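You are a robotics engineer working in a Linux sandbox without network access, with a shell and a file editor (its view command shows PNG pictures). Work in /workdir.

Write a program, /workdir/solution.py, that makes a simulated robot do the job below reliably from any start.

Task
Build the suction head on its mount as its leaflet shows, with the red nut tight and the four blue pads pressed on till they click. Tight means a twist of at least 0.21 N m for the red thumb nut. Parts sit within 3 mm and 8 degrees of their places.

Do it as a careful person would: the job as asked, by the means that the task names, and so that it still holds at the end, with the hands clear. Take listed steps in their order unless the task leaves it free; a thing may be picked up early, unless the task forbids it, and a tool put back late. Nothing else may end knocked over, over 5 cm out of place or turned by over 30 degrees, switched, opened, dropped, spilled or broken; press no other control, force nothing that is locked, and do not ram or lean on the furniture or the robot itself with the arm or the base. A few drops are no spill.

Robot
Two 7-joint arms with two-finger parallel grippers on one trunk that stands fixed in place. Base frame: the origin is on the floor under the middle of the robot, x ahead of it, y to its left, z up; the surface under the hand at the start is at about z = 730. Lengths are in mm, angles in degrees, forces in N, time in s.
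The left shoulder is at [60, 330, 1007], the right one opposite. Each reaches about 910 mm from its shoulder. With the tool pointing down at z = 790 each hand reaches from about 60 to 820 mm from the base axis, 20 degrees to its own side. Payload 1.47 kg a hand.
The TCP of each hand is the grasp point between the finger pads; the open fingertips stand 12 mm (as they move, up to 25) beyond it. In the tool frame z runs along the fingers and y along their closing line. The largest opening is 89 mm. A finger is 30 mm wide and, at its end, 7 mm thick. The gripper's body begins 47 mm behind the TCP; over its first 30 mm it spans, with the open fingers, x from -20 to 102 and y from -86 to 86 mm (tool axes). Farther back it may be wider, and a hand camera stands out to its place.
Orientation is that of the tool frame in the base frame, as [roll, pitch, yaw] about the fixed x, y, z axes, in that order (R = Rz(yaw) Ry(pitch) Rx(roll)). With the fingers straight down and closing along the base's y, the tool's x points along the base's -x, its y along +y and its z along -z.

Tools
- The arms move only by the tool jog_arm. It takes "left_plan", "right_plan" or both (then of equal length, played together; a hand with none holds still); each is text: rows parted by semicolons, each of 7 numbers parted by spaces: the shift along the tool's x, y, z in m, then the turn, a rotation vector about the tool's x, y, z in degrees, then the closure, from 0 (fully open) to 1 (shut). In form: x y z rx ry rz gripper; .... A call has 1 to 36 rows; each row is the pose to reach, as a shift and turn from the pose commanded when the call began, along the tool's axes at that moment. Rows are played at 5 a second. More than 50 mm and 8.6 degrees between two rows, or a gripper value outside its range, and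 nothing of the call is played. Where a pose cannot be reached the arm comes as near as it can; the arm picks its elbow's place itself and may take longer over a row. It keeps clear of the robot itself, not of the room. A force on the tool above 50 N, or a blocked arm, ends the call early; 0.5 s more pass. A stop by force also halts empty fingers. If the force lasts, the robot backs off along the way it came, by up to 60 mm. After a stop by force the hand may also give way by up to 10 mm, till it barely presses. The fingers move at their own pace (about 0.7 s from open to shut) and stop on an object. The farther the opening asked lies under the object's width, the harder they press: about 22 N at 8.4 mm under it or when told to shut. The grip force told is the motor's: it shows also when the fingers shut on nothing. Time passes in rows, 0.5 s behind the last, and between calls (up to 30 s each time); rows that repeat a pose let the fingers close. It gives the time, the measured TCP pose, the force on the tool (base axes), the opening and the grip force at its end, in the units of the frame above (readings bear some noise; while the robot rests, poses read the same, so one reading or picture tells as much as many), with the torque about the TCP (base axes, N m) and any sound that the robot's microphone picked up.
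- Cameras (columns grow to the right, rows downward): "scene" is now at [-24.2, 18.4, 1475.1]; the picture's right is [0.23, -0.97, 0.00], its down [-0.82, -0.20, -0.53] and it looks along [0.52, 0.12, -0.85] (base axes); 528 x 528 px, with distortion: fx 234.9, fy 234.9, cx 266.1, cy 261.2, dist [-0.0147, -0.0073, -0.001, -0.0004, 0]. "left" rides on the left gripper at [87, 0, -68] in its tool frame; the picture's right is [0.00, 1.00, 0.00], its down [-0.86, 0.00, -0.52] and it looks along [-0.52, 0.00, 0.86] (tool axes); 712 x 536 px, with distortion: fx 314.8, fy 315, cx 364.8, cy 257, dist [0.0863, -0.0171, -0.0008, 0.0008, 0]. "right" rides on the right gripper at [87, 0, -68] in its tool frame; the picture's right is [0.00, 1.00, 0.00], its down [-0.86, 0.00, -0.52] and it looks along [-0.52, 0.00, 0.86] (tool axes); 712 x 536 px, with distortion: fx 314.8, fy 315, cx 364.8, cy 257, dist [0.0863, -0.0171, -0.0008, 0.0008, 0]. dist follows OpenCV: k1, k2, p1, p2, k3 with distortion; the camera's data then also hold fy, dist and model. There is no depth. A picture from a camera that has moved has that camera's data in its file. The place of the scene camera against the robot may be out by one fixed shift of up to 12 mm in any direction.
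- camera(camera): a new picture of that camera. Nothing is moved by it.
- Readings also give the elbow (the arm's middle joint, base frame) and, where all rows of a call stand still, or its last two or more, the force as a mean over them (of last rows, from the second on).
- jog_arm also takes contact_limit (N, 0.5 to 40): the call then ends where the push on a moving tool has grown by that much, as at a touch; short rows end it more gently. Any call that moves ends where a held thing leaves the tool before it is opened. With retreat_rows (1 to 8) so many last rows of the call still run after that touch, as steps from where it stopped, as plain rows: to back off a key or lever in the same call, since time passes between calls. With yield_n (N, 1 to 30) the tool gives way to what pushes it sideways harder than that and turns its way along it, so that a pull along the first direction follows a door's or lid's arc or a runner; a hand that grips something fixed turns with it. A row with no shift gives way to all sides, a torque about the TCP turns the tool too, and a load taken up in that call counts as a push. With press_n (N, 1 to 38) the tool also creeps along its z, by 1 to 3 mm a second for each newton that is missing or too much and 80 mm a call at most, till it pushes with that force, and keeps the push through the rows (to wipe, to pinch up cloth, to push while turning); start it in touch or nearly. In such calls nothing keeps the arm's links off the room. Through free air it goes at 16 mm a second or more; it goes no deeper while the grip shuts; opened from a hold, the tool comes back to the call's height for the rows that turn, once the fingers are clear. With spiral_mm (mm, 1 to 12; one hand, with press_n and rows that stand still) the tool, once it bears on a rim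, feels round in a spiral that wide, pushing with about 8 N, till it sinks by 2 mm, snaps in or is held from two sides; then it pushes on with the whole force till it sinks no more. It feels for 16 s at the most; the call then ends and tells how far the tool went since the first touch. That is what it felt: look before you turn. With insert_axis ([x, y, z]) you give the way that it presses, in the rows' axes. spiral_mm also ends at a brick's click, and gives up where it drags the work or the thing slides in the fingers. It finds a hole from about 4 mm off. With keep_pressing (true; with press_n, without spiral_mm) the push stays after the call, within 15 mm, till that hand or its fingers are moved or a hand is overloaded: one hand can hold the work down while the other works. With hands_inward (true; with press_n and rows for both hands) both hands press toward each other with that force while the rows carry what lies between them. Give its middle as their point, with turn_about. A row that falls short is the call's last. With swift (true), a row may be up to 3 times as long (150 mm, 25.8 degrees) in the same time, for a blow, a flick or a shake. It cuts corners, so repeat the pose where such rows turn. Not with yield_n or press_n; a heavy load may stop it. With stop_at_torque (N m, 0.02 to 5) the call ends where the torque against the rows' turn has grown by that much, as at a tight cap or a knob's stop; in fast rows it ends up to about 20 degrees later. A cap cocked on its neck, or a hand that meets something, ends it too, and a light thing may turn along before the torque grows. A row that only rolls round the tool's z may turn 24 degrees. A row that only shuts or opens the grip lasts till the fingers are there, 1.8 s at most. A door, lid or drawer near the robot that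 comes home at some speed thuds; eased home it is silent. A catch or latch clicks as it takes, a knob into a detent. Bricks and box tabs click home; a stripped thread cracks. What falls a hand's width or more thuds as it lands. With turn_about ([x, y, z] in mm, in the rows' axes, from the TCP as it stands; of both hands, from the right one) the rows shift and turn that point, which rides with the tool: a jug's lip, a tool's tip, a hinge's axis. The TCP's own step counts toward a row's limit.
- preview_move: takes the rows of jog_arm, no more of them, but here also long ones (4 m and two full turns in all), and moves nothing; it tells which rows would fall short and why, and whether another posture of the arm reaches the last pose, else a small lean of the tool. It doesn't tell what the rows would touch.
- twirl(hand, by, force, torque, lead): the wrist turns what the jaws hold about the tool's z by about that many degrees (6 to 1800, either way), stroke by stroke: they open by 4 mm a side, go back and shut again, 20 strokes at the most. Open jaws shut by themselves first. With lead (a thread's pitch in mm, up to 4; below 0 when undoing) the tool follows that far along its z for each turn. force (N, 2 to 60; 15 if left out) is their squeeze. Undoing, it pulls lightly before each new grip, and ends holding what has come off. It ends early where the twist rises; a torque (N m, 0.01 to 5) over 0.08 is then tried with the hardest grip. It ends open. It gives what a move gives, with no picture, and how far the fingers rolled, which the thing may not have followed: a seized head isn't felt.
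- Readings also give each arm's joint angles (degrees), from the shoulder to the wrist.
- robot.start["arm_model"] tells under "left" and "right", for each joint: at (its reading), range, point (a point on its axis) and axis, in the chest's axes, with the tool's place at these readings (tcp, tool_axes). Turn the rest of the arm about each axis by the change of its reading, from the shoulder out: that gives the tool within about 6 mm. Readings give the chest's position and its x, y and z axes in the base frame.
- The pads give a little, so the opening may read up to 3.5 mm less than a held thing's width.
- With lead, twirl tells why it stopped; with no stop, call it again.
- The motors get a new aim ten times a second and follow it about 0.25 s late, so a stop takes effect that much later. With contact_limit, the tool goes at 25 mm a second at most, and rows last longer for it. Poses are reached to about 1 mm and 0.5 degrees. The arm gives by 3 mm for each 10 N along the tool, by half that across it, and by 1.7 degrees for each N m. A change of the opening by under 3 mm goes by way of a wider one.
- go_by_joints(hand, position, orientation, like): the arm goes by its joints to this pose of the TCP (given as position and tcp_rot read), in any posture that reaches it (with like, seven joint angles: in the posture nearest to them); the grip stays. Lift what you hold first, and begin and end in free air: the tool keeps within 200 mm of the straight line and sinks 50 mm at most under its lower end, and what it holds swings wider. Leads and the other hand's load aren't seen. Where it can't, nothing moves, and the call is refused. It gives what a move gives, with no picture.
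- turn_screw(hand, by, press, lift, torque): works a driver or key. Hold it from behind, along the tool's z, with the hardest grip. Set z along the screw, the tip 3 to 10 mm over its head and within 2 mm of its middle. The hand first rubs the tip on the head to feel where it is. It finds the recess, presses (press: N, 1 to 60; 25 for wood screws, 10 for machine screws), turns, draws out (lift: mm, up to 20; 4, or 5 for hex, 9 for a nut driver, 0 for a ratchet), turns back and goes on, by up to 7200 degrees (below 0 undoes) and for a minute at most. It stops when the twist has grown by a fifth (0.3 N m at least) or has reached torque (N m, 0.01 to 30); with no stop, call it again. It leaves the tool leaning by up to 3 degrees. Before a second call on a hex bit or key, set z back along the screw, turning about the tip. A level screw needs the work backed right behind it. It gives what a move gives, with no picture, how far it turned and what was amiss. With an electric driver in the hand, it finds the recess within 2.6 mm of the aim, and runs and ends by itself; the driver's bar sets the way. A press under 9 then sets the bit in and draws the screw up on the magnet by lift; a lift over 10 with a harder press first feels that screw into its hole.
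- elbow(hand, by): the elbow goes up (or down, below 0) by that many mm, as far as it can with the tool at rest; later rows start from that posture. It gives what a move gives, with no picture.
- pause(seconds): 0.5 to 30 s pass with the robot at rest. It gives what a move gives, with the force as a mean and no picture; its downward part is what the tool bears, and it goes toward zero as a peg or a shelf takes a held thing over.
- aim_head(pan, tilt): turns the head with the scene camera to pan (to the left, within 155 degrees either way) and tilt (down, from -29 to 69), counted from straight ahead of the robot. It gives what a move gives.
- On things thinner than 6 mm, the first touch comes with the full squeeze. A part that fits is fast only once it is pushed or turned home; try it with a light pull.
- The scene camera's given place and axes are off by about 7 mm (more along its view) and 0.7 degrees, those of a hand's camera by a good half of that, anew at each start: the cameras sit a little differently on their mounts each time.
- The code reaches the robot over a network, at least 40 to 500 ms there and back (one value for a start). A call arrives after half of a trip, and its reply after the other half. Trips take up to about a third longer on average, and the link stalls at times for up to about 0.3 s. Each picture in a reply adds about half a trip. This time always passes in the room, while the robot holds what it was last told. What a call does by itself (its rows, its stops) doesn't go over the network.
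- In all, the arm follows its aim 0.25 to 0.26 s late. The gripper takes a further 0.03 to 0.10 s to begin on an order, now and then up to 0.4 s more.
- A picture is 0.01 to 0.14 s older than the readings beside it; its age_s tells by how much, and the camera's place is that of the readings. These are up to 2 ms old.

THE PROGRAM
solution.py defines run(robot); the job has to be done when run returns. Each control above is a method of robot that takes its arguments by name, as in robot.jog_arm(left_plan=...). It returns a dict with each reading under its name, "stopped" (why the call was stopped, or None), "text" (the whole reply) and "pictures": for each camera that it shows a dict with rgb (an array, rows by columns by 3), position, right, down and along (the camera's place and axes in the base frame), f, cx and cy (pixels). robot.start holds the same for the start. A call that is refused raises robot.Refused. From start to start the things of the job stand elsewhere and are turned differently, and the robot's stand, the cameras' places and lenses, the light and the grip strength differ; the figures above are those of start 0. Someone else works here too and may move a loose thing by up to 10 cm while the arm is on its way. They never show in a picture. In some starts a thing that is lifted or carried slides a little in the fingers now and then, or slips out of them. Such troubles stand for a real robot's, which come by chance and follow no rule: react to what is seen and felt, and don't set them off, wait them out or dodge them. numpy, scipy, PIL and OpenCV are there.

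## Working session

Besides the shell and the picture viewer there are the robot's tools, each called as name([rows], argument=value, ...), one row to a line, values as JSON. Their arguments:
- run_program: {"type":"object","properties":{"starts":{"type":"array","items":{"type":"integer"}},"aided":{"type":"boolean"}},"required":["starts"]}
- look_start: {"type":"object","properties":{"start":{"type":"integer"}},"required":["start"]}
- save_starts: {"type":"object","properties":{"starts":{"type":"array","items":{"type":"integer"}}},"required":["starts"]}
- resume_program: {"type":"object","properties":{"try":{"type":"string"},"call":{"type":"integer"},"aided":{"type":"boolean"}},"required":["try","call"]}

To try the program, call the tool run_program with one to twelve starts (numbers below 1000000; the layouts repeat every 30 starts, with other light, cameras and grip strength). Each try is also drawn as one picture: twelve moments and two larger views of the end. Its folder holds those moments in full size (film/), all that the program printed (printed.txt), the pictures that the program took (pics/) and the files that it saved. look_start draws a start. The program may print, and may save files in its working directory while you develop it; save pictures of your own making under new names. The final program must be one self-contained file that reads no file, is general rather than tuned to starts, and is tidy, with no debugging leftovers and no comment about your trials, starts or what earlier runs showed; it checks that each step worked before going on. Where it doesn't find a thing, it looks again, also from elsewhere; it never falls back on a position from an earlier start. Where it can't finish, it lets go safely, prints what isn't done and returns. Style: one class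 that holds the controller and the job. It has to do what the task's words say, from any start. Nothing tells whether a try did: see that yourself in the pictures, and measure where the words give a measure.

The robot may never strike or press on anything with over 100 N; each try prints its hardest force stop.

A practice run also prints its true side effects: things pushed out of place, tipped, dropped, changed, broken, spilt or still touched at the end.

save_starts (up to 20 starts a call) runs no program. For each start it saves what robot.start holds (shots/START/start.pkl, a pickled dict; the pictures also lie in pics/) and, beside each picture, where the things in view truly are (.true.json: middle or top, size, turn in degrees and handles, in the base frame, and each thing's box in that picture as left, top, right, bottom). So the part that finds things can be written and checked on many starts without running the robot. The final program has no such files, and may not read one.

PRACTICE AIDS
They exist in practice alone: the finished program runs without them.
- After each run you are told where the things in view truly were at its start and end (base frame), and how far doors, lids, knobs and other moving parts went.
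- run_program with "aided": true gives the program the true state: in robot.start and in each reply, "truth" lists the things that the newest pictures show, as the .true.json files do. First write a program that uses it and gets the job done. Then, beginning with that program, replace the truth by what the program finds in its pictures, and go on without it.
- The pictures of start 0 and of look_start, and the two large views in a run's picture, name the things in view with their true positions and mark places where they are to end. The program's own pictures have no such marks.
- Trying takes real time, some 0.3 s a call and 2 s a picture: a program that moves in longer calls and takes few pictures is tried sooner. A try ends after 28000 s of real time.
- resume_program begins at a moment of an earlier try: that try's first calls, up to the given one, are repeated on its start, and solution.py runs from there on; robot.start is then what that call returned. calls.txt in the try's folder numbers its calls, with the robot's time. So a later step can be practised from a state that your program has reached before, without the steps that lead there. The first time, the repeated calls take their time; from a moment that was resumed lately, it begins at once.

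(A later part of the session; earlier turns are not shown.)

View /tmp/m.png

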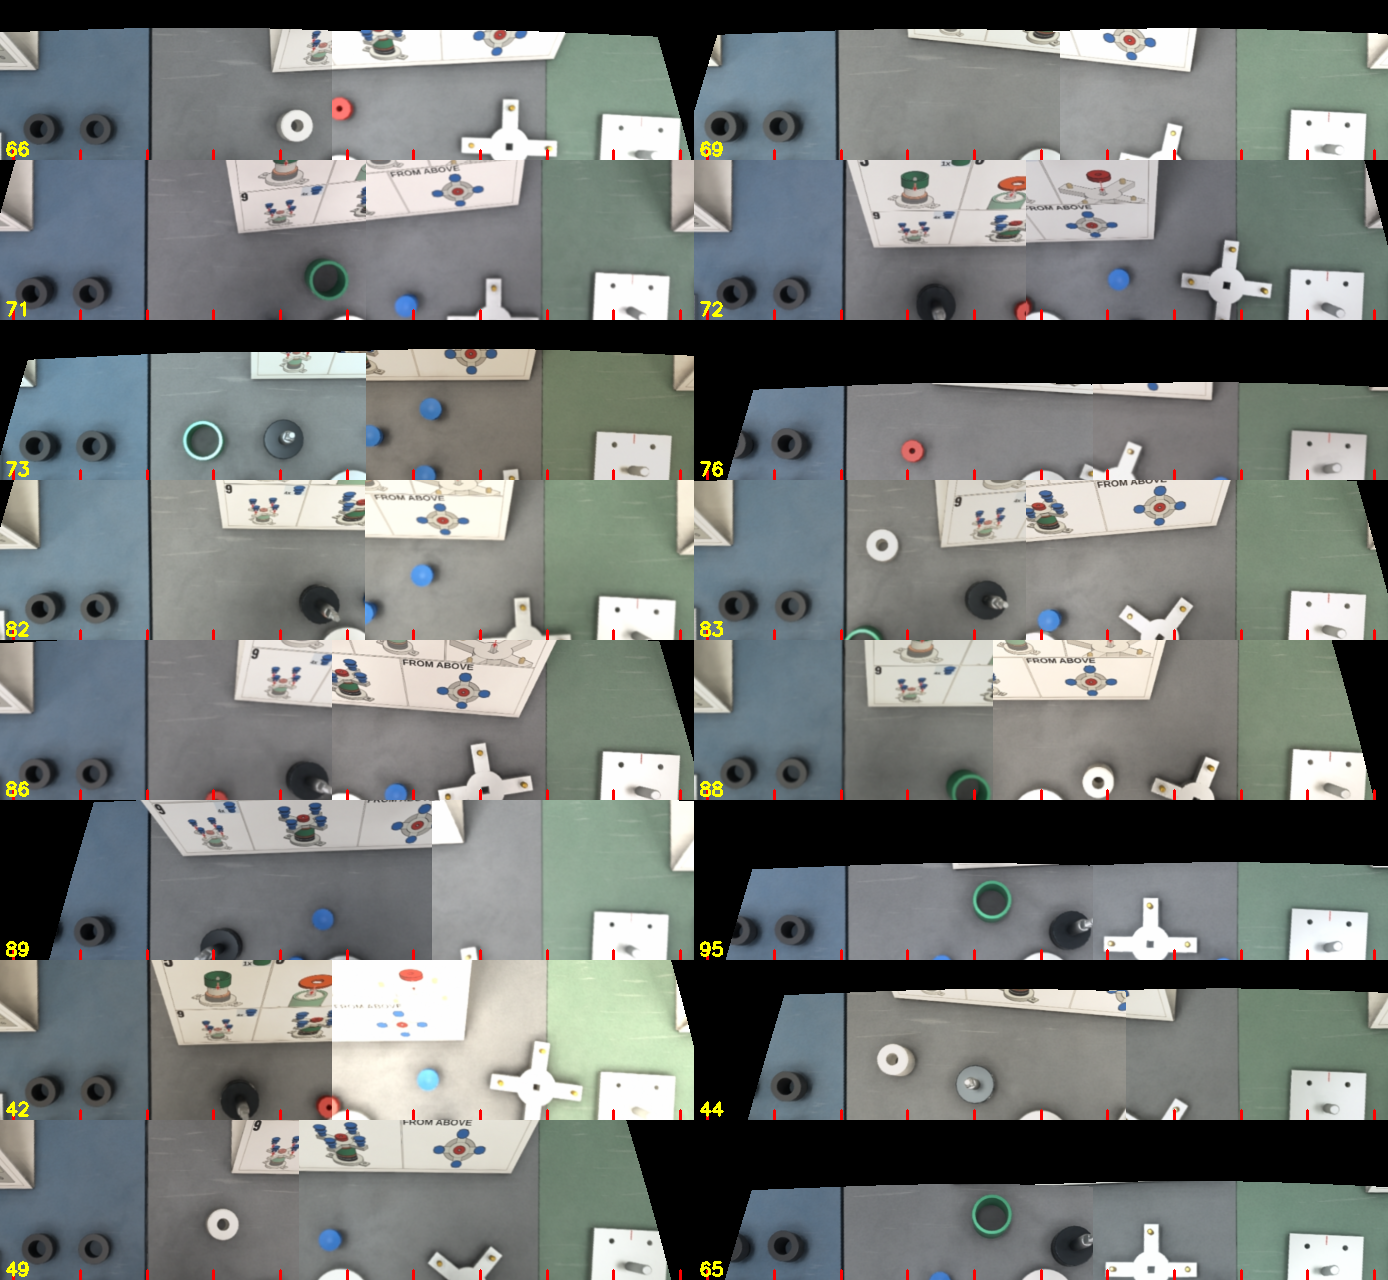

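```bash
cd /workdir && wc -l dev/src/* && cat dev/src/a_head* dev/src/a_init* dev/src/b_see*
```

```text
   80 dev/src/a_head.py
   27 dev/src/a_init.py
  199 dev/src/b_see.py
  177 dev/src/c_find.py
  235 dev/src/d_move.py
  262 dev/src/e_job.py
  181 dev/src/f_build.py
 1161 total
"""Builds the suction head on its mount.

Order of the leaflet: coupling, seal, filter, sleeve, seal, cross, red nut, four pads.
Everything is found with the hand cameras, by fitting the parts' outlines to the pictures.
Lengths are in mm, angles in degrees, places in the base frame.
"""
from types import SimpleNamespace as Record

import cv2
import numpy as np
from scipy.spatial.transform import Rotation

HANDS = ("left", "right")
SHOULDERS = {"left": np.array([60.0, 330.0, 1007.0]), "right": np.array([60.0, -330.0, 1007.0])}
UP = np.array([0.0, 0.0, 1.0])
TABLE = 730.0

# Outer profiles (radius, height over the underside) of the round bodies.
PROFILES = {
    "mount": [(41.7, 0), (41.7, 11.7)],
    "coupling": [(27.7, 0.5), (27.7, 19.6)],
    "seal": [(26.8, 0), (26.8, 4.8)],
    "filter": [(21.7, 1.5), (21.7, 27.6), (19.2, 30)],
    "sleeve": [(26.7, 0), (26.7, 29.7)],
    "cross": [(27.8, 0), (27.8, 11.7)],
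    "nut": [(15.4, 4.5), (15.4, 14.7)],
    "pad": [(9.2, 0), (9.2, 11), (13.9, 15), (9, 19), (14.9, 27)],
}
# Hue, hue tolerance and least saturation of the coloured parts; then hue and least saturation in glare.
TINTS = {"seal": (20, 8, 0.53, 52, 0.38), "sleeve": (151, 22, 0.32, 165, 0.14), "nut": (2, 10, 0.3, 8, 0.26),
         "pad": (215, 14, 0.46, 185, 0.22), "wood": (33, 10, 0.24, 53, 0.15)}
# The others are all but colourless: their range of brightness, against that of the whole picture.
GREYS = {"mount": (0.8, 9.0), "coupling": (0.0, 1.35), "filter": (0.95, 9.0), "cross": (0.8, 9.0)}
# Heights at which an upright part may rest: on the table, on a board, on its pedestal.
RESTS = {"pad": np.array([0.0, 8.0]), "seal": np.array([0.0, 8.0, 15.8])}
NIPPLES = 54.0 * np.array([[1, 0, 0], [0, 1, 0], [-1, 0, 0], [0, -1, 0]])
# Width across the fingers, height of the held spot, and how far the fingertips pass that spot.
GRIPS = {"coupling": (9.6, 66.5, 5.0), "seal": (53.8, 2.5, 4.5), "filter": (43.3, 21.0, 9.0),
         "sleeve": (52.8, 21.0, 9.0), "cross": (60.8, 6.0, 3.8), "nut": (31.2, 9.5, 5.5), "pad": (29.0, 27.0, 16.0)}
# The leaflet's steps: part, height of its underside when seated, and how far it slides down a close fit.
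STEPS = [("coupling", 12.0, 9.0), ("seal", 31.8, 51.0), ("filter", 36.7, 46.0), ("sleeve", 36.7, 31.0),
         ("seal", 66.7, 16.0), ("cross", 71.7, 27.0), ("nut", 83.6, 7.0), *[("pad", 83.6, 10.0)] * 4]
ORDER = [kind for kind, _, _ in STEPS]
KEYED = ("coupling", "cross")      # these sit on a square
THREAD = 8.0                # how far above its seat the nut takes the thread
PITCH = 1.25
TRAVEL = TABLE + 160.0


def turn(axis, degrees):
    return Rotation.from_euler(axis, degrees, degrees=True).as_matrix()


def wrap(angle, period=360.0):
    return (angle + period / 2) % period - period / 2


def heading(vector):
    return np.degrees(np.arctan2(vector[1], vector[0]))


def circle(radius, height, count=24, shift=0.0):
    angles = (np.arange(count) + shift) * 2 * np.pi / count
    return np.c_[radius * np.cos(angles), radius * np.sin(angles), np.full(count, height)]


def tool_axes(yaw, tilt):
    """Tool frame with its camera side toward yaw and its fingers leaning that way by tilt."""
    return turn("z", yaw) @ turn("y", -tilt) @ np.diag([1.0, -1.0, -1.0])


def fingertip(width):
    """How far the fingertips stand beyond the TCP at an opening."""
    return np.sqrt(55.0 ** 2 - (width / 2 - 9.0) ** 2) - 30.0


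class Setback(Exception):
    """A step did not go as it should."""


class Builder:
    """Sees, moves and builds."""

    def __init__(self, robot):
        self.robot = robot
        self.state = robot.start
        self.shapes = self.make_shapes()
        self.cameras = {}
        for hand in HANDS:
            picture = robot.start["pictures"][hand]
            tool = Rotation.from_euler("xyz", self.state[hand + "_tcp_rot"], degrees=True).as_matrix()
            self.cameras[hand] = Record(given=tool.T @ np.array([picture["right"], picture["down"], picture["along"]]).T,
                                        place=tool.T @ (np.array(picture["position"]) - self.state[hand + "_position"]),
                                        error=np.zeros(7))
        self.aims = {hand: self.pose(hand) for hand in HANDS}
        self.openings = {hand: 89.0 for hand in HANDS}
        self.mount = self.leaflet = self.held = self.area = None
        self.mounts = {}            # the mount as each hand measures it
        self.parts = []             # loose parts
        self.built = []             # seated parts
        self.overview = []          # the last pictures of the whole bench
        self.boards = np.zeros((0, 3))
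        self.blocked = []           # poses that an arm did not get to
        self.placed = False         # whether the part of the present step has been put on
        self.recovered = 0
        self.clicked = False        # whether it has been heard to snap in

    # ------------------------------------------------------------------ shapes

    @staticmethod
    def lathe(profile, creases=False, count=48):
        """Edge samples of a round body: point, tangent, both faces' normals, crease flag."""
        def ring(radial, height, shift=0.0):
            return circle(radial, height, count, shift)
        corners = np.array([(0, profile[0][1]), *profile, (0, profile[-1][1])], float)
        steps = np.diff(corners, axis=0)
        lengths = np.linalg.norm(steps, axis=1)
        steps /= lengths[:, None]
        rows = []
        for i, (radius, height) in enumerate(profile):
            (r0, z0), (r1, z1) = steps[i], steps[i + 1]
            crease = np.full(count, creases and i == len(profile) - 1)
            rows.append(np.c_[ring(radius, height), ring(1, 0, count / 4), ring(z0, -r0), ring(z1, -r1), crease])
            for along in np.arange(2.0, lengths[i + 1] - 1, 2.5) if i + 1 < len(profile) else ():
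                rows.append(np.c_[ring(radius + along * r1, height + along * z1), ring(r1, z1),
                                  ring(z1, -r1, -0.5), ring(z1, -r1, 0.5), np.zeros(count)])
        return np.vstack(rows)

    @staticmethod
    def lugs(yaws, inner, outer, half, height):
        """Edge samples round the tops of straight arms that stand out from a hub."""
        side = np.arange(inner + 2, outer - 1, 3.0)
        rows = [[x, s * half, height, 1, 0, 0, 0, s, 0, 0, 0, 1, 1] for x in side for s in (-1, 1)]
        rows += [[outer, y, height, 0, 1, 0, 1, 0, 0, 0, 0, 1, 1] for y in np.linspace(2 - half, half - 2, 7)]
        rows = np.array(rows, float)
        return np.vstack([np.c_[(rows[:, :12].reshape(-1, 3) @ turn("z", yaw).T).reshape(-1, 12), rows[:, 12]]
                          for yaw in yaws])

    def make_shapes(self):
        shapes = {kind: self.lathe(profile, kind == "coupling") for kind, profile in PROFILES.items()}
        shapes["low seal"] = self.lathe(PROFILES["seal"], True)[-48:]       # near the bench its side is lost in the shadow
        disc, hub = (self.lathe(PROFILES[kind], True, 72) for kind in ("mount", "cross"))
        shapes["mount"] = np.vstack([disc[disc[:, 12] > 0], self.lugs((0, 180), 42, 61.9, 11.8, 4.3)])
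        hub = hub[(hub[:, 12] > 0) & (np.abs(hub[:, :2]).min(axis=1) > 13)]
        shapes["cross"] = np.vstack([hub, self.lugs((0, 90, 180, 270), 26, 66.8, 10.8, 11.5)])
        return shapes

    # ------------------------------------------------------------------ pictures

    def make_view(self, hand, picture, readings):
        """A picture with the pose of the tool that took it."""
        given = np.array([picture["right"], picture["down"], picture["along"]]).T
        image = cv2.GaussianBlur(np.asarray(picture["rgb"], np.float32), (0, 0), 0.7)
        hsv = cv2.cvtColor(image / 255, cv2.COLOR_RGB2HSV)
        return Record(hand=hand, image=image, hsv=hsv, level=np.median(hsv[..., 2]),
                      tcp=np.array(readings[hand + "_position"], float),
                      tool=Rotation.from_matrix(given @ self.cameras[hand].given.T).as_matrix(),
                      width=readings[hand + "_grip_width"], dist=np.array(picture["dist"], float),
                      lens=np.array([[picture["f"], 0, picture["cx"]], [0, picture["fy"], picture["cy"]], [0, 0, 1]]))

    def eye(self, view):
        """Place and axes of the camera of a view, with the calibration applied."""
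        camera = self.cameras[view.hand]
        axes = view.tool @ camera.given
        place = view.tcp + view.tool @ camera.place + axes @ camera.error[:3] + UP * camera.error[6]
        return place, axes @ Rotation.from_rotvec(camera.error[3:6]).as_matrix()

    def project(self, view, points):
        place, axes = self.eye(view)
        local = (points - place) @ axes
        x, y = np.clip(local[:, :2] / np.maximum(local[:, 2:], 1.0), -1.6, 1.6).T
        k1, k2, p1, p2, k3 = view.dist
        r2 = x * x + y * y
        gain = 1 + r2 * (k1 + r2 * (k2 + r2 * k3))
        bent = np.c_[x * gain + 2 * p1 * x * y + p2 * (r2 + 2 * x * x), y * gain + 2 * p2 * x * y + p1 * (r2 + 2 * y * y)]
        return bent * np.diag(view.lens)[:2] + view.lens[:2, 2]

    def on_plane(self, view, pixel, height):
        """Where the ray through a pixel meets a level plane, or None."""
        place, axes = self.eye(view)
        ray = axes @ np.r_[cv2.undistortPoints(np.array([[pixel]], float), view.lens, view.dist).ravel(), 1]
        return place + ray * (height - place[2]) / ray[2] if ray[2] < -0.3 else None

    def visible(self, view, points, margin=6):
        """Which points lie in the picture and are not hidden by the gripper."""
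        pixels = self.project(view, points)
        seen = np.all((pixels > margin) & (pixels < np.array(view.image.shape[1::-1]) - margin), axis=1)
        tcp = view.tcp + UP * self.cameras[view.hand].error[6]
        start, ends = (self.eye(view)[0] - tcp) @ view.tool, (points - tcp) @ view.tool
        for x in (17.0, 0.0, -17.0):
            share = (start[0] - x) / np.maximum(start[0] - ends[:, 0], 1e-6)
            _, y, z = (start + (ends - start) * share[:, None]).T
            back, beside = fingertip(view.width) + 1.5 - z, np.abs(y) - view.width / 2
            finger = (back > 0) & (beside > -0.5) & (beside < 11 + 0.5 * back)
            seen &= ~((share < 1) & (finger | (z < -38)))
        return seen

    def colours_at(self, view, points):
        """The colours that the view shows at some points; not a number where they are hidden."""
        pixels = self.project(view, points)[None].astype(np.float32)
        return np.where(self.visible(view, points)[:, None], cv2.remap(view.image, pixels, None, cv2.INTER_LINEAR)[0], np.nan)

    @staticmethod
    def tinted(kind, hsv, strictness=1.0):
        hue, tolerance, saturation, pale_hue, pale_saturation = TINTS[kind]
        glare = np.clip(wrap(hsv[..., 0] - hue) / (pale_hue - hue), 0, 1) * (hsv[..., 2] > 0.96)
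        return ((np.abs(wrap(hsv[..., 0] - hue - glare * (pale_hue - hue))) < tolerance) & (hsv[..., 2] > 0.06)
                & (hsv[..., 1] > strictness * (saturation + glare * (pale_saturation - saturation))))

    def from_above(self, view, centre, half, scale=1.5):
        """The picture redrawn as a map of the level plane through centre: colours, validity, places."""
        ticks = np.arange(-half, half + 0.1, scale)
        places = centre + np.dstack([*np.meshgrid(ticks, ticks, indexing="ij"), np.zeros((len(ticks),) * 2)])
        pixels = self.project(view, places.reshape(-1, 3)).reshape(len(ticks), -1, 2).astype(np.float32)
        valid = self.visible(view, places.reshape(-1, 3)).reshape(len(ticks), -1)
        return cv2.remap(view.image, pixels, None, cv2.INTER_LINEAR, borderMode=cv2.BORDER_REPLICATE), valid, places

    # ------------------------------------------------------------------ fitting outlines

    def outline(self, view, part):
        """The part's edge samples that the view should show: places, pixels, outward normals and lengths."""
        shape = self.shapes["low seal" if part.kind == "seal" and part.place[2] < TABLE + 24 else part.kind]
        points = shape[:, :3] @ part.axes.T + part.place
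        tangents, first, second = (shape[:, i:i + 3] @ part.axes.T for i in (3, 6, 9))
        toward = self.eye(view)[0] - points
        front, other = (first * toward).sum(axis=1) > 0, (second * toward).sum(axis=1) > 0
        keep = (front != other) | (front & other & (shape[:, 12] > 0))
        points, tangents, outward = points[keep], tangents[keep], (first + second)[keep]
        pixels = self.project(view, points)
        normals = (self.project(view, points + 0.2 * tangents) - pixels)[:, ::-1] * [1, -1]
        lengths = np.linalg.norm(normals, axis=1) + 1e-9
        normals *= (np.sign(((self.project(view, points + 0.2 * outward) - pixels) * normals).sum(axis=1)) / lengths)[:, None]
        keep = self.visible(view, points)
        share = keep.mean()
        x, y, z = ((points - view.tcp) @ view.tool).T
        keep &= (np.abs(x) > 25) | (np.abs(y) < view.width / 2 - 2.5) | (z > fingertip(view.width) + 6)
        if part.kind == "pad":
            rings = [self.project(view, circle(r, z) @ part.axes.T + part.place) for r, z in PROFILES["pad"]]
            for pair in zip(rings, rings[1:]):
                hull = cv2.convexHull(np.vstack(pair).astype(np.float32))
                keep &= np.array([cv2.pointPolygonTest(hull, tuple(p), False) < 0 for p in pixels + normals])
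        return points[keep], pixels[keep], normals[keep], lengths[keep] / lengths.max(), share

    def find_edges(self, view, kind, pixels, normals, reach):
        """Offsets along the normals to the likeliest edges, and which of them are real."""
        offsets = np.arange(-reach - 3, reach + 3.1, 0.5)
        lines = (pixels[:, None] + offsets[None, :, None] * normals[:, None]).astype(np.float32)
        colours = np.clip(cv2.remap(view.image, lines, None, cv2.INTER_CUBIC, borderMode=cv2.BORDER_REPLICATE), 0, 255)
        slope = np.linalg.norm(colours[:, 6:-4] - colours[:, 4:-6], axis=2)
        offsets = offsets[5:-5]
        if kind in TINTS:
            hsv = cv2.cvtColor(colours / 255, cv2.COLOR_RGB2HSV)
            inside, chroma = self.tinted(kind, hsv), self.tinted(kind, hsv, 0.4) * hsv[..., 1] * hsv[..., 2]
            fitting = (inside[:, :-10] | inside[:, 2:-8]) & ~inside[:, 10:]
            if kind == "seal":
                fitting |= chroma[:, 2:-8] > 1.3 * chroma[:, 10:] + 0.08
        elif kind == "filter":
            fitting = colours[:, :-10].min(axis=2) > colours[:, 10:].min(axis=2) + 10
        else:
            fitting = np.ones(slope.shape, bool)
        before, peak, after = slope[:, :-2], slope[:, 1:-1], slope[:, 2:]
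        merit = np.sqrt(peak) * np.exp(-0.5 * (offsets[1:-1] / reach) ** 2)
        merit *= (peak >= before) & (peak > after) & (peak > 5) & fitting[:, 1:-1]
        best = (np.arange(len(pixels)), merit.argmax(axis=1))
        fine = 0.25 * (before - after)[best] / np.minimum((before - 2 * peak + after)[best], -1e-6)
        return offsets[1:-1][best[1]] + fine, merit[best] > 0

    def fit(self, parts, views, spreads, reaches=(8, 6, 4, 3, 2, 2), frame=np.eye(3), calibrate=None):
        """Moves the parts' outlines onto the edges in the views, and with them one camera if asked.

        spreads tells how far each part may stray: three shifts and three turns along the axes of frame.
        Each part gets a score: the share of its outline that was found.
        """
        size = 6 * len(parts)
        stray = np.r_[np.ravel(np.array([*spreads, (4, 4, 4, 0.5, 0.5, 0.5)]) * np.repeat([1, np.pi / 180], 3)), 2.0]
        gone = np.r_[np.zeros(size), self.cameras[calibrate].error if calibrate else np.zeros(7)]
        for reach in reaches:
            normal, pull = np.diag(stray ** -2.0), -gone / stray ** 2
            for i, part in enumerate(parts):
                hits = total = part.shown = 0
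                for view in views:
                    points, pixels, normals, lengths, share = self.outline(view, part)
                    if share < 0.4 or len(points) < 12:
                        continue
                    errors, real = self.find_edges(view, part.kind, pixels, normals, reach)
                    hits, total = hits + np.sum(lengths * real * np.clip(1.8 - np.abs(errors), 0, 1)), total + lengths.sum()
                    part.shown = max(part.shown, share)
                    place, axes = self.eye(view)
                    local = (points - place) @ axes
                    sense = np.c_[normals, -(normals * local[:, :2]).sum(axis=1) / local[:, 2]] * view.lens[0, 0] / local[:, 2:]
                    rows = np.zeros((len(points), size + 7))
                    rows[:, 6 * i:6 * i + 6] = np.c_[sense @ axes.T @ frame, np.cross(points - part.place, sense @ axes.T) @ frame]
                    if calibrate:
                        rows[:, size:] = np.c_[-sense, -np.cross(local, sense), -sense @ axes[2]]
                    weights = lengths * real / (1 + (errors / max(0.4, reach / 5)) ** 2)
                    normal += rows.T @ (rows * weights[:, None])
                    pull += rows.T @ (weights * errors)
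                part.score = hits / max(total, 1)
            step = np.linalg.solve(normal, pull)
            gone += step
            for part, change in zip(parts, step[:size].reshape(-1, 6)):
                part.place = part.place + frame @ change[:3]
                part.axes = Rotation.from_rotvec(frame @ change[3:]).as_matrix() @ part.axes
            if calibrate:
                self.cameras[calibrate].error = gone[size:].copy()
```

```bash
cd /workdir && cat dev/src/c_find*
```

```text
    # ------------------------------------------------------------------ finding things

    @staticmethod
    def middle(part):
        return part.place + part.axes[:, 2] * PROFILES[part.kind][-1][1] / 2

    @staticmethod
    def lowest(part):
        """Height of the part's lowest point."""
        rise = part.axes[2, 2]
        rings = [(0, 0), *PROFILES[part.kind]]
        return part.place[2] + min(z * rise - r * np.sqrt(max(0.0, 1 - rise ** 2)) for r, z in rings)

    def laid(self, kind, view, pixel, axes):
        """A part with these axes, resting on the table where a pixel shows its middle."""
        part = Record(kind=kind, place=np.zeros(3), axes=axes)
        part.place[2] = TABLE - self.lowest(part)
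        part.place = part.place + self.on_plane(view, pixel, self.middle(part)[2]) - self.middle(part)
        return part

    def blobs(self, view, kind, known):
        """Middle pixels of the patches that have a part's colour and about its size, but for the known parts."""
        if kind in TINTS:
            mask = self.tinted(kind, view.hsv).astype(np.uint8)
        else:
            mask = np.uint8((view.hsv[..., 1] < 0.2) & (view.hsv[..., 2] > 1.3 * view.level))
        for part in known:
            body = np.vstack([circle(radius + 1.5, height) for radius, height in PROFILES[kind]]) @ part.axes.T + part.place
            cv2.fillConvexPoly(mask, cv2.convexHull(self.project(view, body).round().astype(np.int32)), 0)
        mask = cv2.morphologyEx(mask, cv2.MORPH_OPEN, np.ones((3, 3)))
        for contour in cv2.findContours(mask, cv2.RETR_EXTERNAL, cv2.CHAIN_APPROX_SIMPLE)[0]:
            moments = cv2.moments(cv2.convexHull(contour))
            if moments["m00"] < 80:
                continue
            pixel = (moments["m10"] / moments["m00"], moments["m01"] / moments["m00"])
            spot = self.on_plane(view, pixel, TABLE + 15)
            if spot is not None and self.before_leaflet(spot) > 0:
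                place, axes = self.eye(view)
                radius = max(r for r, _ in PROFILES[kind]) * view.lens[0, 0] / ((spot - place) @ axes[:, 2])
                if 0.5 < moments["m00"] / (np.pi * radius ** 2) < 2.6:
                    yield pixel

    def matches(self, view, kind):
        """Upright parts whose top face lines up with the edges in the view."""
        shape = self.shapes[kind]
        radius, height = PROFILES[kind][-1]
        top = shape[(shape[:, 12] > 0) | (shape[:, 2] == height)]
        if kind == "filter":
            top = top * np.r_[[21 / radius] * 2, np.ones(11)]
        above, rest = self.eye(view)[0][2] - TABLE, TABLE + 12 * (kind == "seal")
        centre = self.on_plane(view, (view.lens[0, 2], 0.8 * view.lens[1, 2]), rest + height)
        colours, valid, places = self.from_above(view, centre, min(1.1 * above, 420))
        dx, dy = cv2.Sobel(colours, cv2.CV_32F, 0, 1) / 8, cv2.Sobel(colours, cv2.CV_32F, 1, 0) / 8
        xx, yy, xy = (cv2.transform(product, np.full((1, 3), 1 / 3)) for product in (dx * dx, dy * dy, dx * dy))
        field = [cv2.GaussianBlur(f * valid / (xx + yy + 12), (0, 0), 0.8) for f in (xx - yy, 2 * xy)]
        yaws = {"mount": range(0, 180, 10), "cross": range(0, 90, 5)}.get(kind, [0])
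        scores = []
        for yaw in yaws:
            cells = tuple(np.round((top[:, :3] @ turn("z", yaw).T)[:, :2].T / 1.5).astype(int) + 48)
            angles = 2 * (np.arctan2(top[:, 4], top[:, 3]) + np.radians(yaw + 90))
            kernels = np.zeros((2, 97, 97), np.float32)
            np.add.at(kernels[0], cells, np.cos(angles) / len(top))
            np.add.at(kernels[1], cells, np.sin(angles) / len(top))
            scores.append(sum(cv2.filter2D(f, -1, k, borderType=cv2.BORDER_CONSTANT) for f, k in zip(field, kernels)))
        best = np.max(scores, axis=0)
        peaks = np.argwhere((best == cv2.dilate(best, np.ones((21, 21)))) & (best > 0.25) & (self.before_leaflet(places) > 0))
        for i, j in sorted(peaks, key=lambda cell: -best[tuple(cell)])[:40 if kind in TINTS else 12]:
            yaw = yaws[int(np.argmax([score[i, j] for score in scores]))]
            yield Record(kind=kind, place=places[i, j] - UP * height, axes=turn("z", yaw))

    def looks_right(self, view, part):
        """Whether the top face of an upright part has its proper colour."""
        radius, height = PROFILES[part.kind][-1]
        face = np.vstack([circle(share * radius, height) for share in (0.7, 0.9)]) + part.place
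        pixels = self.project(view, face[self.visible(view, face)]).astype(int)
        if len(pixels) < 24:
            return False
        hsv = view.hsv[pixels[:, 1], pixels[:, 0]]
        if part.kind in TINTS:
            return self.tinted(part.kind, hsv).mean() > 0.3
        _, saturation, value = np.median(hsv, axis=0)
        darkest, brightest = np.array(GREYS[part.kind]) * min(view.level, 0.52)
        return (darkest < value < brightest and saturation < (0.42 if value < 0.4 else 0.25)
                and self.tinted("sleeve", hsv).mean() < 0.15)

    def fit_upright(self, guess, view):
        """A standing part fitted to the view, on the nearest height that it can rest at."""
        kind, fits = guess.kind, []
        sight = guess.place - self.eye(view)[0]
        for deeper in (0.0, 5.0, 10.0) if kind == "coupling" else (0.0,):
            part = Record(kind=kind, place=guess.place - sight * [1, 1, 0] * deeper / sight[2], axes=guess.axes)
            if kind in RESTS:
                self.fit([part], [view], [(12, 12, 20 if kind == "seal" else 8, 0.01, 0.01, 0.01)], (8, 6, 4, 3, 2))
                rest = min(TABLE + RESTS[kind], key=lambda height: abs(height - part.place[2]))
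                part.place = part.place + sight * (rest - part.place[2]) / sight[2]
            self.fit([part], [view], [(6, 6, 0.1, 0.01, 0.01, 8 if kind in ("mount", "cross") else 0.01)])
            fits.append(part)
        return max(fits, key=lambda part: part.score)

    def read_blob(self, view, kind, pixel):
        """The pose that explains a patch best: standing, upside down or lying on its side."""
        poses = [self.fit_upright(self.laid(kind, view, pixel, np.eye(3)), view)] if kind in TINTS else []
        if kind == "seal" or poses and poses[0].score > 0.92:
            return poses[0]
        others = [turn("z", yaw) @ turn("y", 82 if kind == "pad" else 90) for yaw in range(0, 360 if kind == "pad" else 180, 30)]
        for axes in others + [turn("x", 180)] * (kind == "pad"):
            part = self.laid(kind, view, pixel, axes)
            loose = axes[2, 2] > -0.5
            self.fit([part], [view], [(5, 5, 1.0 if loose else 0.1, *([3, 3, 15] if loose else [0.01] * 3))])
            part.score -= 0.12
            poses.append(part)
        return max(poses, key=lambda part: part.score)

    def search(self, view, kind):
        """The parts of a kind that a view may show, standing or not."""
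        listed = [part for part in self.parts if part.kind == kind and part.axes[2, 2] > 0.99]
        guesses = [guess for guess in [*listed, *self.matches(view, kind)] if self.looks_right(view, guess)]
        seen = [self.fit_upright(guess, view) for guess in guesses]
        if kind in TINTS or kind == "filter" and not any(part.score > 0.6 for part in seen):
            tried = []
            for sure in (0.92, 0.65):
                known = [part for part in seen if part.score > sure] + [part for part in self.built if part.kind == kind]
                pixels = [pixel for pixel in self.blobs(view, kind, known) if pixel not in tried]
                seen += [self.read_blob(view, kind, pixel) for pixel in pixels]
                tried += pixels
        return seen

    def detect(self, views, kinds):
        """The loose parts of these kinds that the views show, best first."""
        found = []
        for view in views:
            for kind in kinds:
                built = [self.project(view, self.middle(part)[None]) for part in self.built if part.kind == kind]
                least = 0.7 if kind in ("mount", "coupling", "cross", "pad") else 0.6
                for part in self.search(view, kind):
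                    pixel = self.project(view, self.middle(part)[None])
                    if part.score > least and part.shown > 0.7 and all(np.linalg.norm(pixel - other) > 20 for other in built):
                        found.append(part)
        found.sort(key=lambda part: -part.score * part.shown)
        return [part for i, part in enumerate(found) if all(self.apart(part, other) > 22 for other in found[:i])]

    def apart(self, part, other):
        return np.linalg.norm((self.middle(part) - self.middle(other))[:2])

    def find_leaflet(self, views):
        """The foot of the leaflet behind the mount: a long straight step from dark to bright."""
        contrast, leaflet = 12.0, None
        for view in views:
            colours, valid, places = self.from_above(view, self.mount.place + [200, 0, 0], 150, 2.0)
            grey = np.where(valid, colours.min(axis=2), np.nan).astype(np.float32)
            for yaw in range(-16, 17, 2):
                spin = cv2.getRotationMatrix2D((75, 75), -yaw, 1)
                turned = cv2.warpAffine(grey, spin, (151, 151), flags=cv2.INTER_NEAREST, borderValue=np.nan)
                step = np.nan_to_num(turned[4:] - turned[:-4])
                strength = np.percentile(step[:, 15:-15], 45, axis=1)
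                row = int(np.argmax(strength >= 0.8 * strength.max()))
                if strength.max() > contrast:
                    away, along, _ = turn("z", yaw).T
                    contrast, leaflet = strength.max(), Record(away=away, along=along, foot=places[75, 75] + away * 2.0 * (row - 72))
        if leaflet:
            ticks, steps = np.arange(-450, 451, 5), []
            for view in views:
                rims = [leaflet.foot + ticks[:, None] * leaflet.along + side * leaflet.away for side in (-12, 8, 16)]
                before, *behind = (self.colours_at(view, rim).min(axis=1) for rim in rims)
                steps.append(np.maximum(*behind) - before)
            bare = np.convolve(np.fmax.reduce(steps) < 0.3 * contrast, np.ones(7), "same") > 6.5
            leaflet.ends = ticks[bare & (ticks < -80)].max(initial=-450), ticks[bare & (ticks > 80)].min(initial=450)
        return leaflet

    def before_leaflet(self, points):
        """Distance of points in front of the leaning leaflet, or beside it."""
        if self.leaflet is None:
            return np.full(np.shape(points)[:-1], 1000.0)
        beyond, along = ((points - self.leaflet.foot) @ axis for axis in (self.leaflet.away, self.leaflet.along))
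        beside = np.maximum(self.leaflet.ends[0] - along, along - self.leaflet.ends[1])
        return np.maximum(0.31 * (points[..., 2] - TABLE) - 0.94 * beyond, np.minimum(beside, 100 - beside))
```

```bash
cd /workdir && cat dev/src/d_move*
```

```text
    # ------------------------------------------------------------------ moving

    @staticmethod
    def bearing(hand, place):
        return heading(place - SHOULDERS[hand])

    def pose(self, hand):
        """The measured pose, with the yaw counted the way the wrist is wound."""
        place = np.array(self.state[hand + "_position"], float) + UP * self.cameras[hand].error[6]
        axes = Rotation.from_euler("xyz", self.state[hand + "_tcp_rot"], degrees=True).as_matrix()
        wound = self.bearing(hand, place) + self.state[hand + "_joint angles"][6] * (1 if hand == "left" else -1)
        return Record(hand=hand, place=place, axes=axes, yaw=wound + wrap(heading(axes[:, 1]) + 90 - wound),
                      tilt=np.degrees(np.arctan2(axes[2, 0], -axes[2, 2])))

    def goal(self, hand, place=None, yaw=None, tilt=None, height=None):
        """A pose to go to; what is not given stays as it was last aimed at."""
        last = self.aims[hand]
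        place = np.array(last.place if place is None else place, float)
        place[2] = place[2] if height is None else height
        bearing = self.bearing(hand, place)
        yaw = last.yaw if yaw is None else bearing + wrap(yaw - bearing)
        tilt = last.tilt if tilt is None else tilt
        return Record(hand=hand, place=place, yaw=yaw, tilt=tilt, axes=tool_axes(yaw, tilt))

    def move(self, *goals, step=None, opening=None, hold=1, limit=None):
        """Moves straight to the goals. With a force limit, tells whether a touch ended the move."""
        starts = [self.pose(goal.hand) for goal in goals]
        pace = step or (22.0 if self.held else 32.0)
        count = max(max(np.linalg.norm(goal.place - start.place) / pace,
                        np.hypot(goal.yaw - start.yaw, goal.tilt - start.tilt) / 5.6, 1) for goal, start in zip(goals, starts))
        shares = np.arange(1, np.ceil(count) + 1) / np.ceil(count)
        if step is None:
            shares = shares * shares * (3 - 2 * shares)
        rows = np.r_[shares, np.ones(hold)]
        arguments = {} if limit is None else {"contact_limit": limit}
        for goal, start in zip(goals, starts):
            self.openings[goal.hand] = self.openings[goal.hand] if opening is None else opening
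            self.aims[goal.hand] = goal
            plan = []
            for share in rows[:36]:
                axes = tool_axes(start.yaw + share * (goal.yaw - start.yaw), start.tilt + share * (goal.tilt - start.tilt))
                plan.append([*start.axes.T @ (goal.place - start.place) * share / 1000,
                             *Rotation.from_matrix(start.axes.T @ axes).as_rotvec(degrees=True),
                             np.clip(1 - self.openings[goal.hand] / 89, 0, 1)])
            arguments[goal.hand + "_plan"] = "; ".join(" ".join(f"{value:.5f}" for value in row) for row in plan)
        self.state = self.robot.jog_arm(**arguments)
        stopped = self.state["stopped"]
        self.clicked |= any(sound in line for line in self.state["text"].splitlines() if line.startswith("heard")
                            for sound in ("snap", "click"))
        if self.held and self.state[self.held.hand + "_grip_width"] < self.held.width - 6:
            lost, self.held = self.held, None
            raise Setback(f"the {lost.kind} slipped out of the fingers")
        if stopped and limit is None:
            raise Setback(stopped)
        if not stopped and len(shares) > 36:
            return self.move(*goals, step=step, hold=hold, limit=limit)
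        for goal in goals if not stopped else ():
            now = self.pose(goal.hand)
            if np.linalg.norm(now.place - goal.place) > 15 or np.hypot(now.yaw - goal.yaw, now.tilt - goal.tilt) > 4:
                self.blocked.append(goal)
                raise Setback(f"the {goal.hand} arm fell short of its goal")
        return bool(stopped)

    def settle(self, goal, within=0.4, limit=6):
        """Comes down onto a pose in small steps, till the hand stands right over it."""
        for above in (3.0, 1.5, 0.0, 0.0, 0.0):
            if self.move(self.goal(goal.hand, goal.place + UP * above, goal.yaw, goal.tilt), step=5, limit=limit):
                return False
            if np.linalg.norm((self.pose(goal.hand).place - goal.place)[:2]) < within:
                break
        return True

    def ease(self, hand):
        """Gives way to what pushes on the hand, so that it does not jump when the fingers open."""
        for _ in range(3):
            force = np.array(self.state[hand + "_contact_force"])
            if np.linalg.norm(force) > 4:
                self.move(self.goal(hand, self.pose(hand).place + force * [0.15, 0.15, 0.3]))

    def grip(self, hand, opening):
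        """Sets the fingers where the hand stands, and gives the width that they come to."""
        self.move(self.goal(hand, self.pose(hand).place), opening=opening, hold=3)
        return self.state[hand + "_grip_width"]

    def rise(self, hand, height=TRAVEL, step=None):
        place = self.pose(hand).place
        if place[2] < height - 3:
            self.move(self.goal(hand, place, height=height), step=step, hold=0)

    def travel(self, goal, opening=None):
        """Goes to a pose in free air, once the other hand is out of the way."""
        other = HANDS[goal.hand == "left"]
        self.rise(goal.hand, min(TRAVEL, goal.place[2]))
        if np.linalg.norm(self.pose(other).place - self.parking(other).place) > 30:
            self.rise(other)
            self.move(self.parking(other), hold=0)
        self.move(goal, opening=opening, hold=2)

    def parking(self, hand):
        place = SHOULDERS[hand] * [0, 1.5, 1] + [400, 0, 0]
        return self.goal(hand, place, self.bearing(hand, place), 0)

    def look(self, hand):
        return self.make_view(hand, self.robot.camera(camera=hand)["pictures"][hand], self.state)

    # ------------------------------------------------------------------ planning poses

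    @staticmethod
    def stretch(hand, place, axes):
        """Distance from the shoulder to the wrist at a pose; the arm is straight at about 640."""
        x, y, z = (SHOULDERS[hand] - place) @ axes
        return np.hypot(np.hypot(x, y) - 76, z + 247)

    def within_reach(self, hand, place, yaw, tilt):
        """A goal, drawn toward the shoulder as far as the arm needs it."""
        goal = self.goal(hand, place, yaw, tilt)
        while self.stretch(hand, goal.place, goal.axes) > 620:
            goal = self.goal(hand, goal.place - 10 * turn("z", self.bearing(hand, goal.place))[:, 0], yaw, tilt)
        return goal

    def builders(self):
        """The hands that can work straight down at the seat of the present step."""
        place = np.r_[self.seated(len(self.built)).place[:2], TRAVEL]
        stretches = {hand: self.stretch(hand, place, tool_axes(0, 0)) for hand in HANDS}
        return [hand for hand in HANDS if stretches[hand] < max(615, min(*stretches.values(), 634) + 1)]

    def columns(self, parts):
        """The mount, the boards and these parts as upright columns: x, y, radius, top."""
        rows = [(x, y, 4, z) for x, y, z in self.boards]
        for part in [self.mount, *parts]:
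            radius, height = max(r for r, _ in PROFILES[part.kind]), PROFILES[part.kind][-1][1]
            if abs(part.axes[2, 2]) < 0.9:
                rows.append((*self.middle(part)[:2], np.hypot(radius, height / 2), self.middle(part)[2] + radius))
                continue
            rows.append((*part.place[:2], radius, self.middle(part)[2] + height / 2))
            extras = {"mount": [(0, 0, 14, 20), (50, 0, 16, 7), (-50, 0, 16, 7)], "coupling": [(0, 0, 8, 86)],
                      "cross": [(*place[:2] * share, 14, 22) for place in NIPPLES for share in (0.65, 1.04)]}
            rows += [(*(part.place + part.axes @ [x, y, 0])[:2], r, part.place[2] + z) for x, y, r, z in extras.get(part.kind, ())]
        return np.array(rows)

    @staticmethod
    def gripper(width, opening):
        """Points on the fingers, the body and the wrist, in the tool frame."""
        fingers = [(x, side * (opening / 2 + out * (7 + 0.45 * back)), fingertip(width) - back)
                   for x in (-15, 0, 15) for side in (-1, 1) for out in (0, 1) for back in (0, 10, 20, 35, 50)]
        body = [(x, y, -47) for x in np.linspace(-20, 102, 12) for y in np.linspace(-1, 1, 13) * (86 if x < 30 else 48)]
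        camera = [(114, y, z) for y in (-45, 0, 45) for z in (-65, -95)]
        return np.vstack([fingers, body, camera, circle(55, -80), circle(60, -130), circle(70, -200), circle(110, -250)])

    def clearance(self, points, columns):
        """The least distance of some points from the columns and the leaflet."""
        columns = columns[np.linalg.norm(columns[:, :2] - points[0, :2], axis=1) < np.where(columns[:, 3] < TABLE + 10, 150, 400)]
        beside = np.linalg.norm(points[:, None, :2] - columns[:, :2], axis=2) - columns[:, 2]
        return min(np.maximum(beside, points[:, 2:] - columns[:, 3]).min(initial=99), self.before_leaflet(points).min() - 4)

    def best_pose(self, goals, width, opening, others, reach=622, margin=2):
        """Of these goals, the one that is easiest to reach and leaves most room, or None."""
        shape, columns, ranked = self.gripper(width, opening), self.columns(others), []
        for goal in goals:
            stretches = [self.stretch(goal.hand, np.r_[goal.place[:2], z], goal.axes) for z in (goal.place[2], TRAVEL)]
            wrist = abs(goal.yaw - self.bearing(goal.hand, goal.place))
            if max(stretches) > reach or min(stretches) < 170 or wrist > (135 if abs(goal.tilt) < 25 else 105):
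                continue
            if any(goal.hand == bad.hand and np.linalg.norm((goal.place - bad.place)[:2]) < 50
                   and np.hypot(goal.yaw - bad.yaw, 2 * (goal.tilt - bad.tilt)) < 25 for bad in self.blocked):
                continue
            idle = np.linalg.norm(self.aims[goal.hand].place - self.parking(goal.hand).place) < 30
            strain = max(max(stretches) - 560, 8 * (max(stretches) - 605), 220 - min(stretches), 0) / 25
            ranked.append(((wrist / 70) ** 2 + abs(goal.tilt) / 5 + 3 * (goal.tilt != 0) + strain + idle, goal))
        least, best = np.inf, None
        for cost, goal in sorted(ranked, key=lambda pair: pair[0]):
            if cost - 12 >= least:
                break
            room = self.clearance(shape @ goal.axes.T + goal.place, columns)
            if room > margin and cost - min(room, 12) < least:
                least, best = cost - min(room, 12), goal
        return best

    def grasp(self, part, hand, yaw, tilt):
        """The pose from which a hand grips a part."""
        width, height, past = GRIPS[part.kind]
        floor = min(part.place[2] + height - past, part.place[2] + 1.5 if part.kind != "coupling" else np.inf)
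        if part.axes[2, 2] < 0.9 or abs(tilt) > 25:
            height, past = (21.0, 12.0) if part.kind == "pad" else (PROFILES[part.kind][-1][1] / 2, 8.0)
            floor = TABLE
        axes = tool_axes(yaw, tilt)
        spot = part.place + part.axes[:, 2] * height
        corner = spot[2] + past * axes[2, 2] - 15 * abs(axes[2, 0])
        lift = max(0, max(floor, TABLE + 1.5) - corner)
        return self.goal(hand, spot - (fingertip(width) - past) * axes[:, 2] + UP * lift, yaw, tilt)

    @staticmethod
    def hold(part, pose, width):
        """How a part sits in a hand that grips it from a pose."""
        return Record(kind=part.kind, hand=pose.hand, width=width, pose=pose,
                      offset=(part.place - pose.place) @ pose.axes, axes=pose.axes.T @ part.axes)

    @staticmethod
    def upright_tilt(held):
        """The tilt of the tool at which a held part stands upright."""
        x, _, z = held.axes[:, 2]
        return wrap(np.degrees(np.arctan2(x, -z)) - 15, 180 if held.kind in ("seal", "filter", "sleeve", "nut") else 360) + 15

    def plan_seat(self, held):
        """The pose in which a hand holds its part upright on the present seat, or None."""
        target, tilt = self.seated(len(self.built), held.hand), self.upright_tilt(held)
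        if abs(tilt) > (6 if held.kind == "seal" else 27):
            return None
        target.place[2] += THREAD * (held.kind == "nut")
        tilt *= abs(tilt) > 1.5
        first = heading(target.axes[:, 0]) - heading(tool_axes(0, tilt) @ held.axes[:, 0])
        yaws = first + np.arange(0, 360, 90 if held.kind in KEYED else 15)
        goals = [self.goal(held.hand, target.place - tool_axes(yaw, tilt) @ held.offset, yaw, tilt) for yaw in yaws]
        others = self.parts + [part for part in self.built if part.kind in ("nut", "pad")]
        return self.best_pose(goals, held.width, held.width + 15, others, reach=634 if held is self.held else 612 if tilt else 628)

    def plan_grasp(self, part, others, direct, margin=2):
        """A grasp that lets the part go straight onto the mount, or else one to set it down anew."""
        lean, width = np.degrees(np.arccos(np.clip(part.axes[2, 2], -1, 1))), GRIPS[part.kind][0]
        if lean < 20:
            square = part.kind == "cross" or hasattr(part, "skew")
            yaws = heading(part.axes[:, 0]) + 45 * (part.kind == "cross") + np.arange(0, 360, 90 if square else 10)
            ways = [(hand, tilt) for hand in HANDS for tilt in (0, 8, 16, 22, -8, -16)]
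            if direct:
                ways = [(hand, tilt) for hand, tilt in ways if (tilt == 0 or part.kind != "coupling")
                        and self.plan_seat(self.hold(part, self.grasp(part, hand, yaws[0], tilt), width))]
            ways = [(hand, yaw, tilt) for hand, tilt in ways for yaw in yaws]
        elif direct:
            return None
        else:
            ends = range(0, 360, 15) if lean > 150 else heading(part.axes[:, 2]) + np.array([0, 180][:1 + (part.kind != "pad")])
            lean = min(lean, 90)
            ways = [(hand, *way) for hand in HANDS for yaw in ends for way in ((yaw, -lean / 3), (yaw + 180, 2 * lean / 3))]
        return self.best_pose([self.grasp(part, *way) for way in ways], width, width + 18, others, margin=margin)
```

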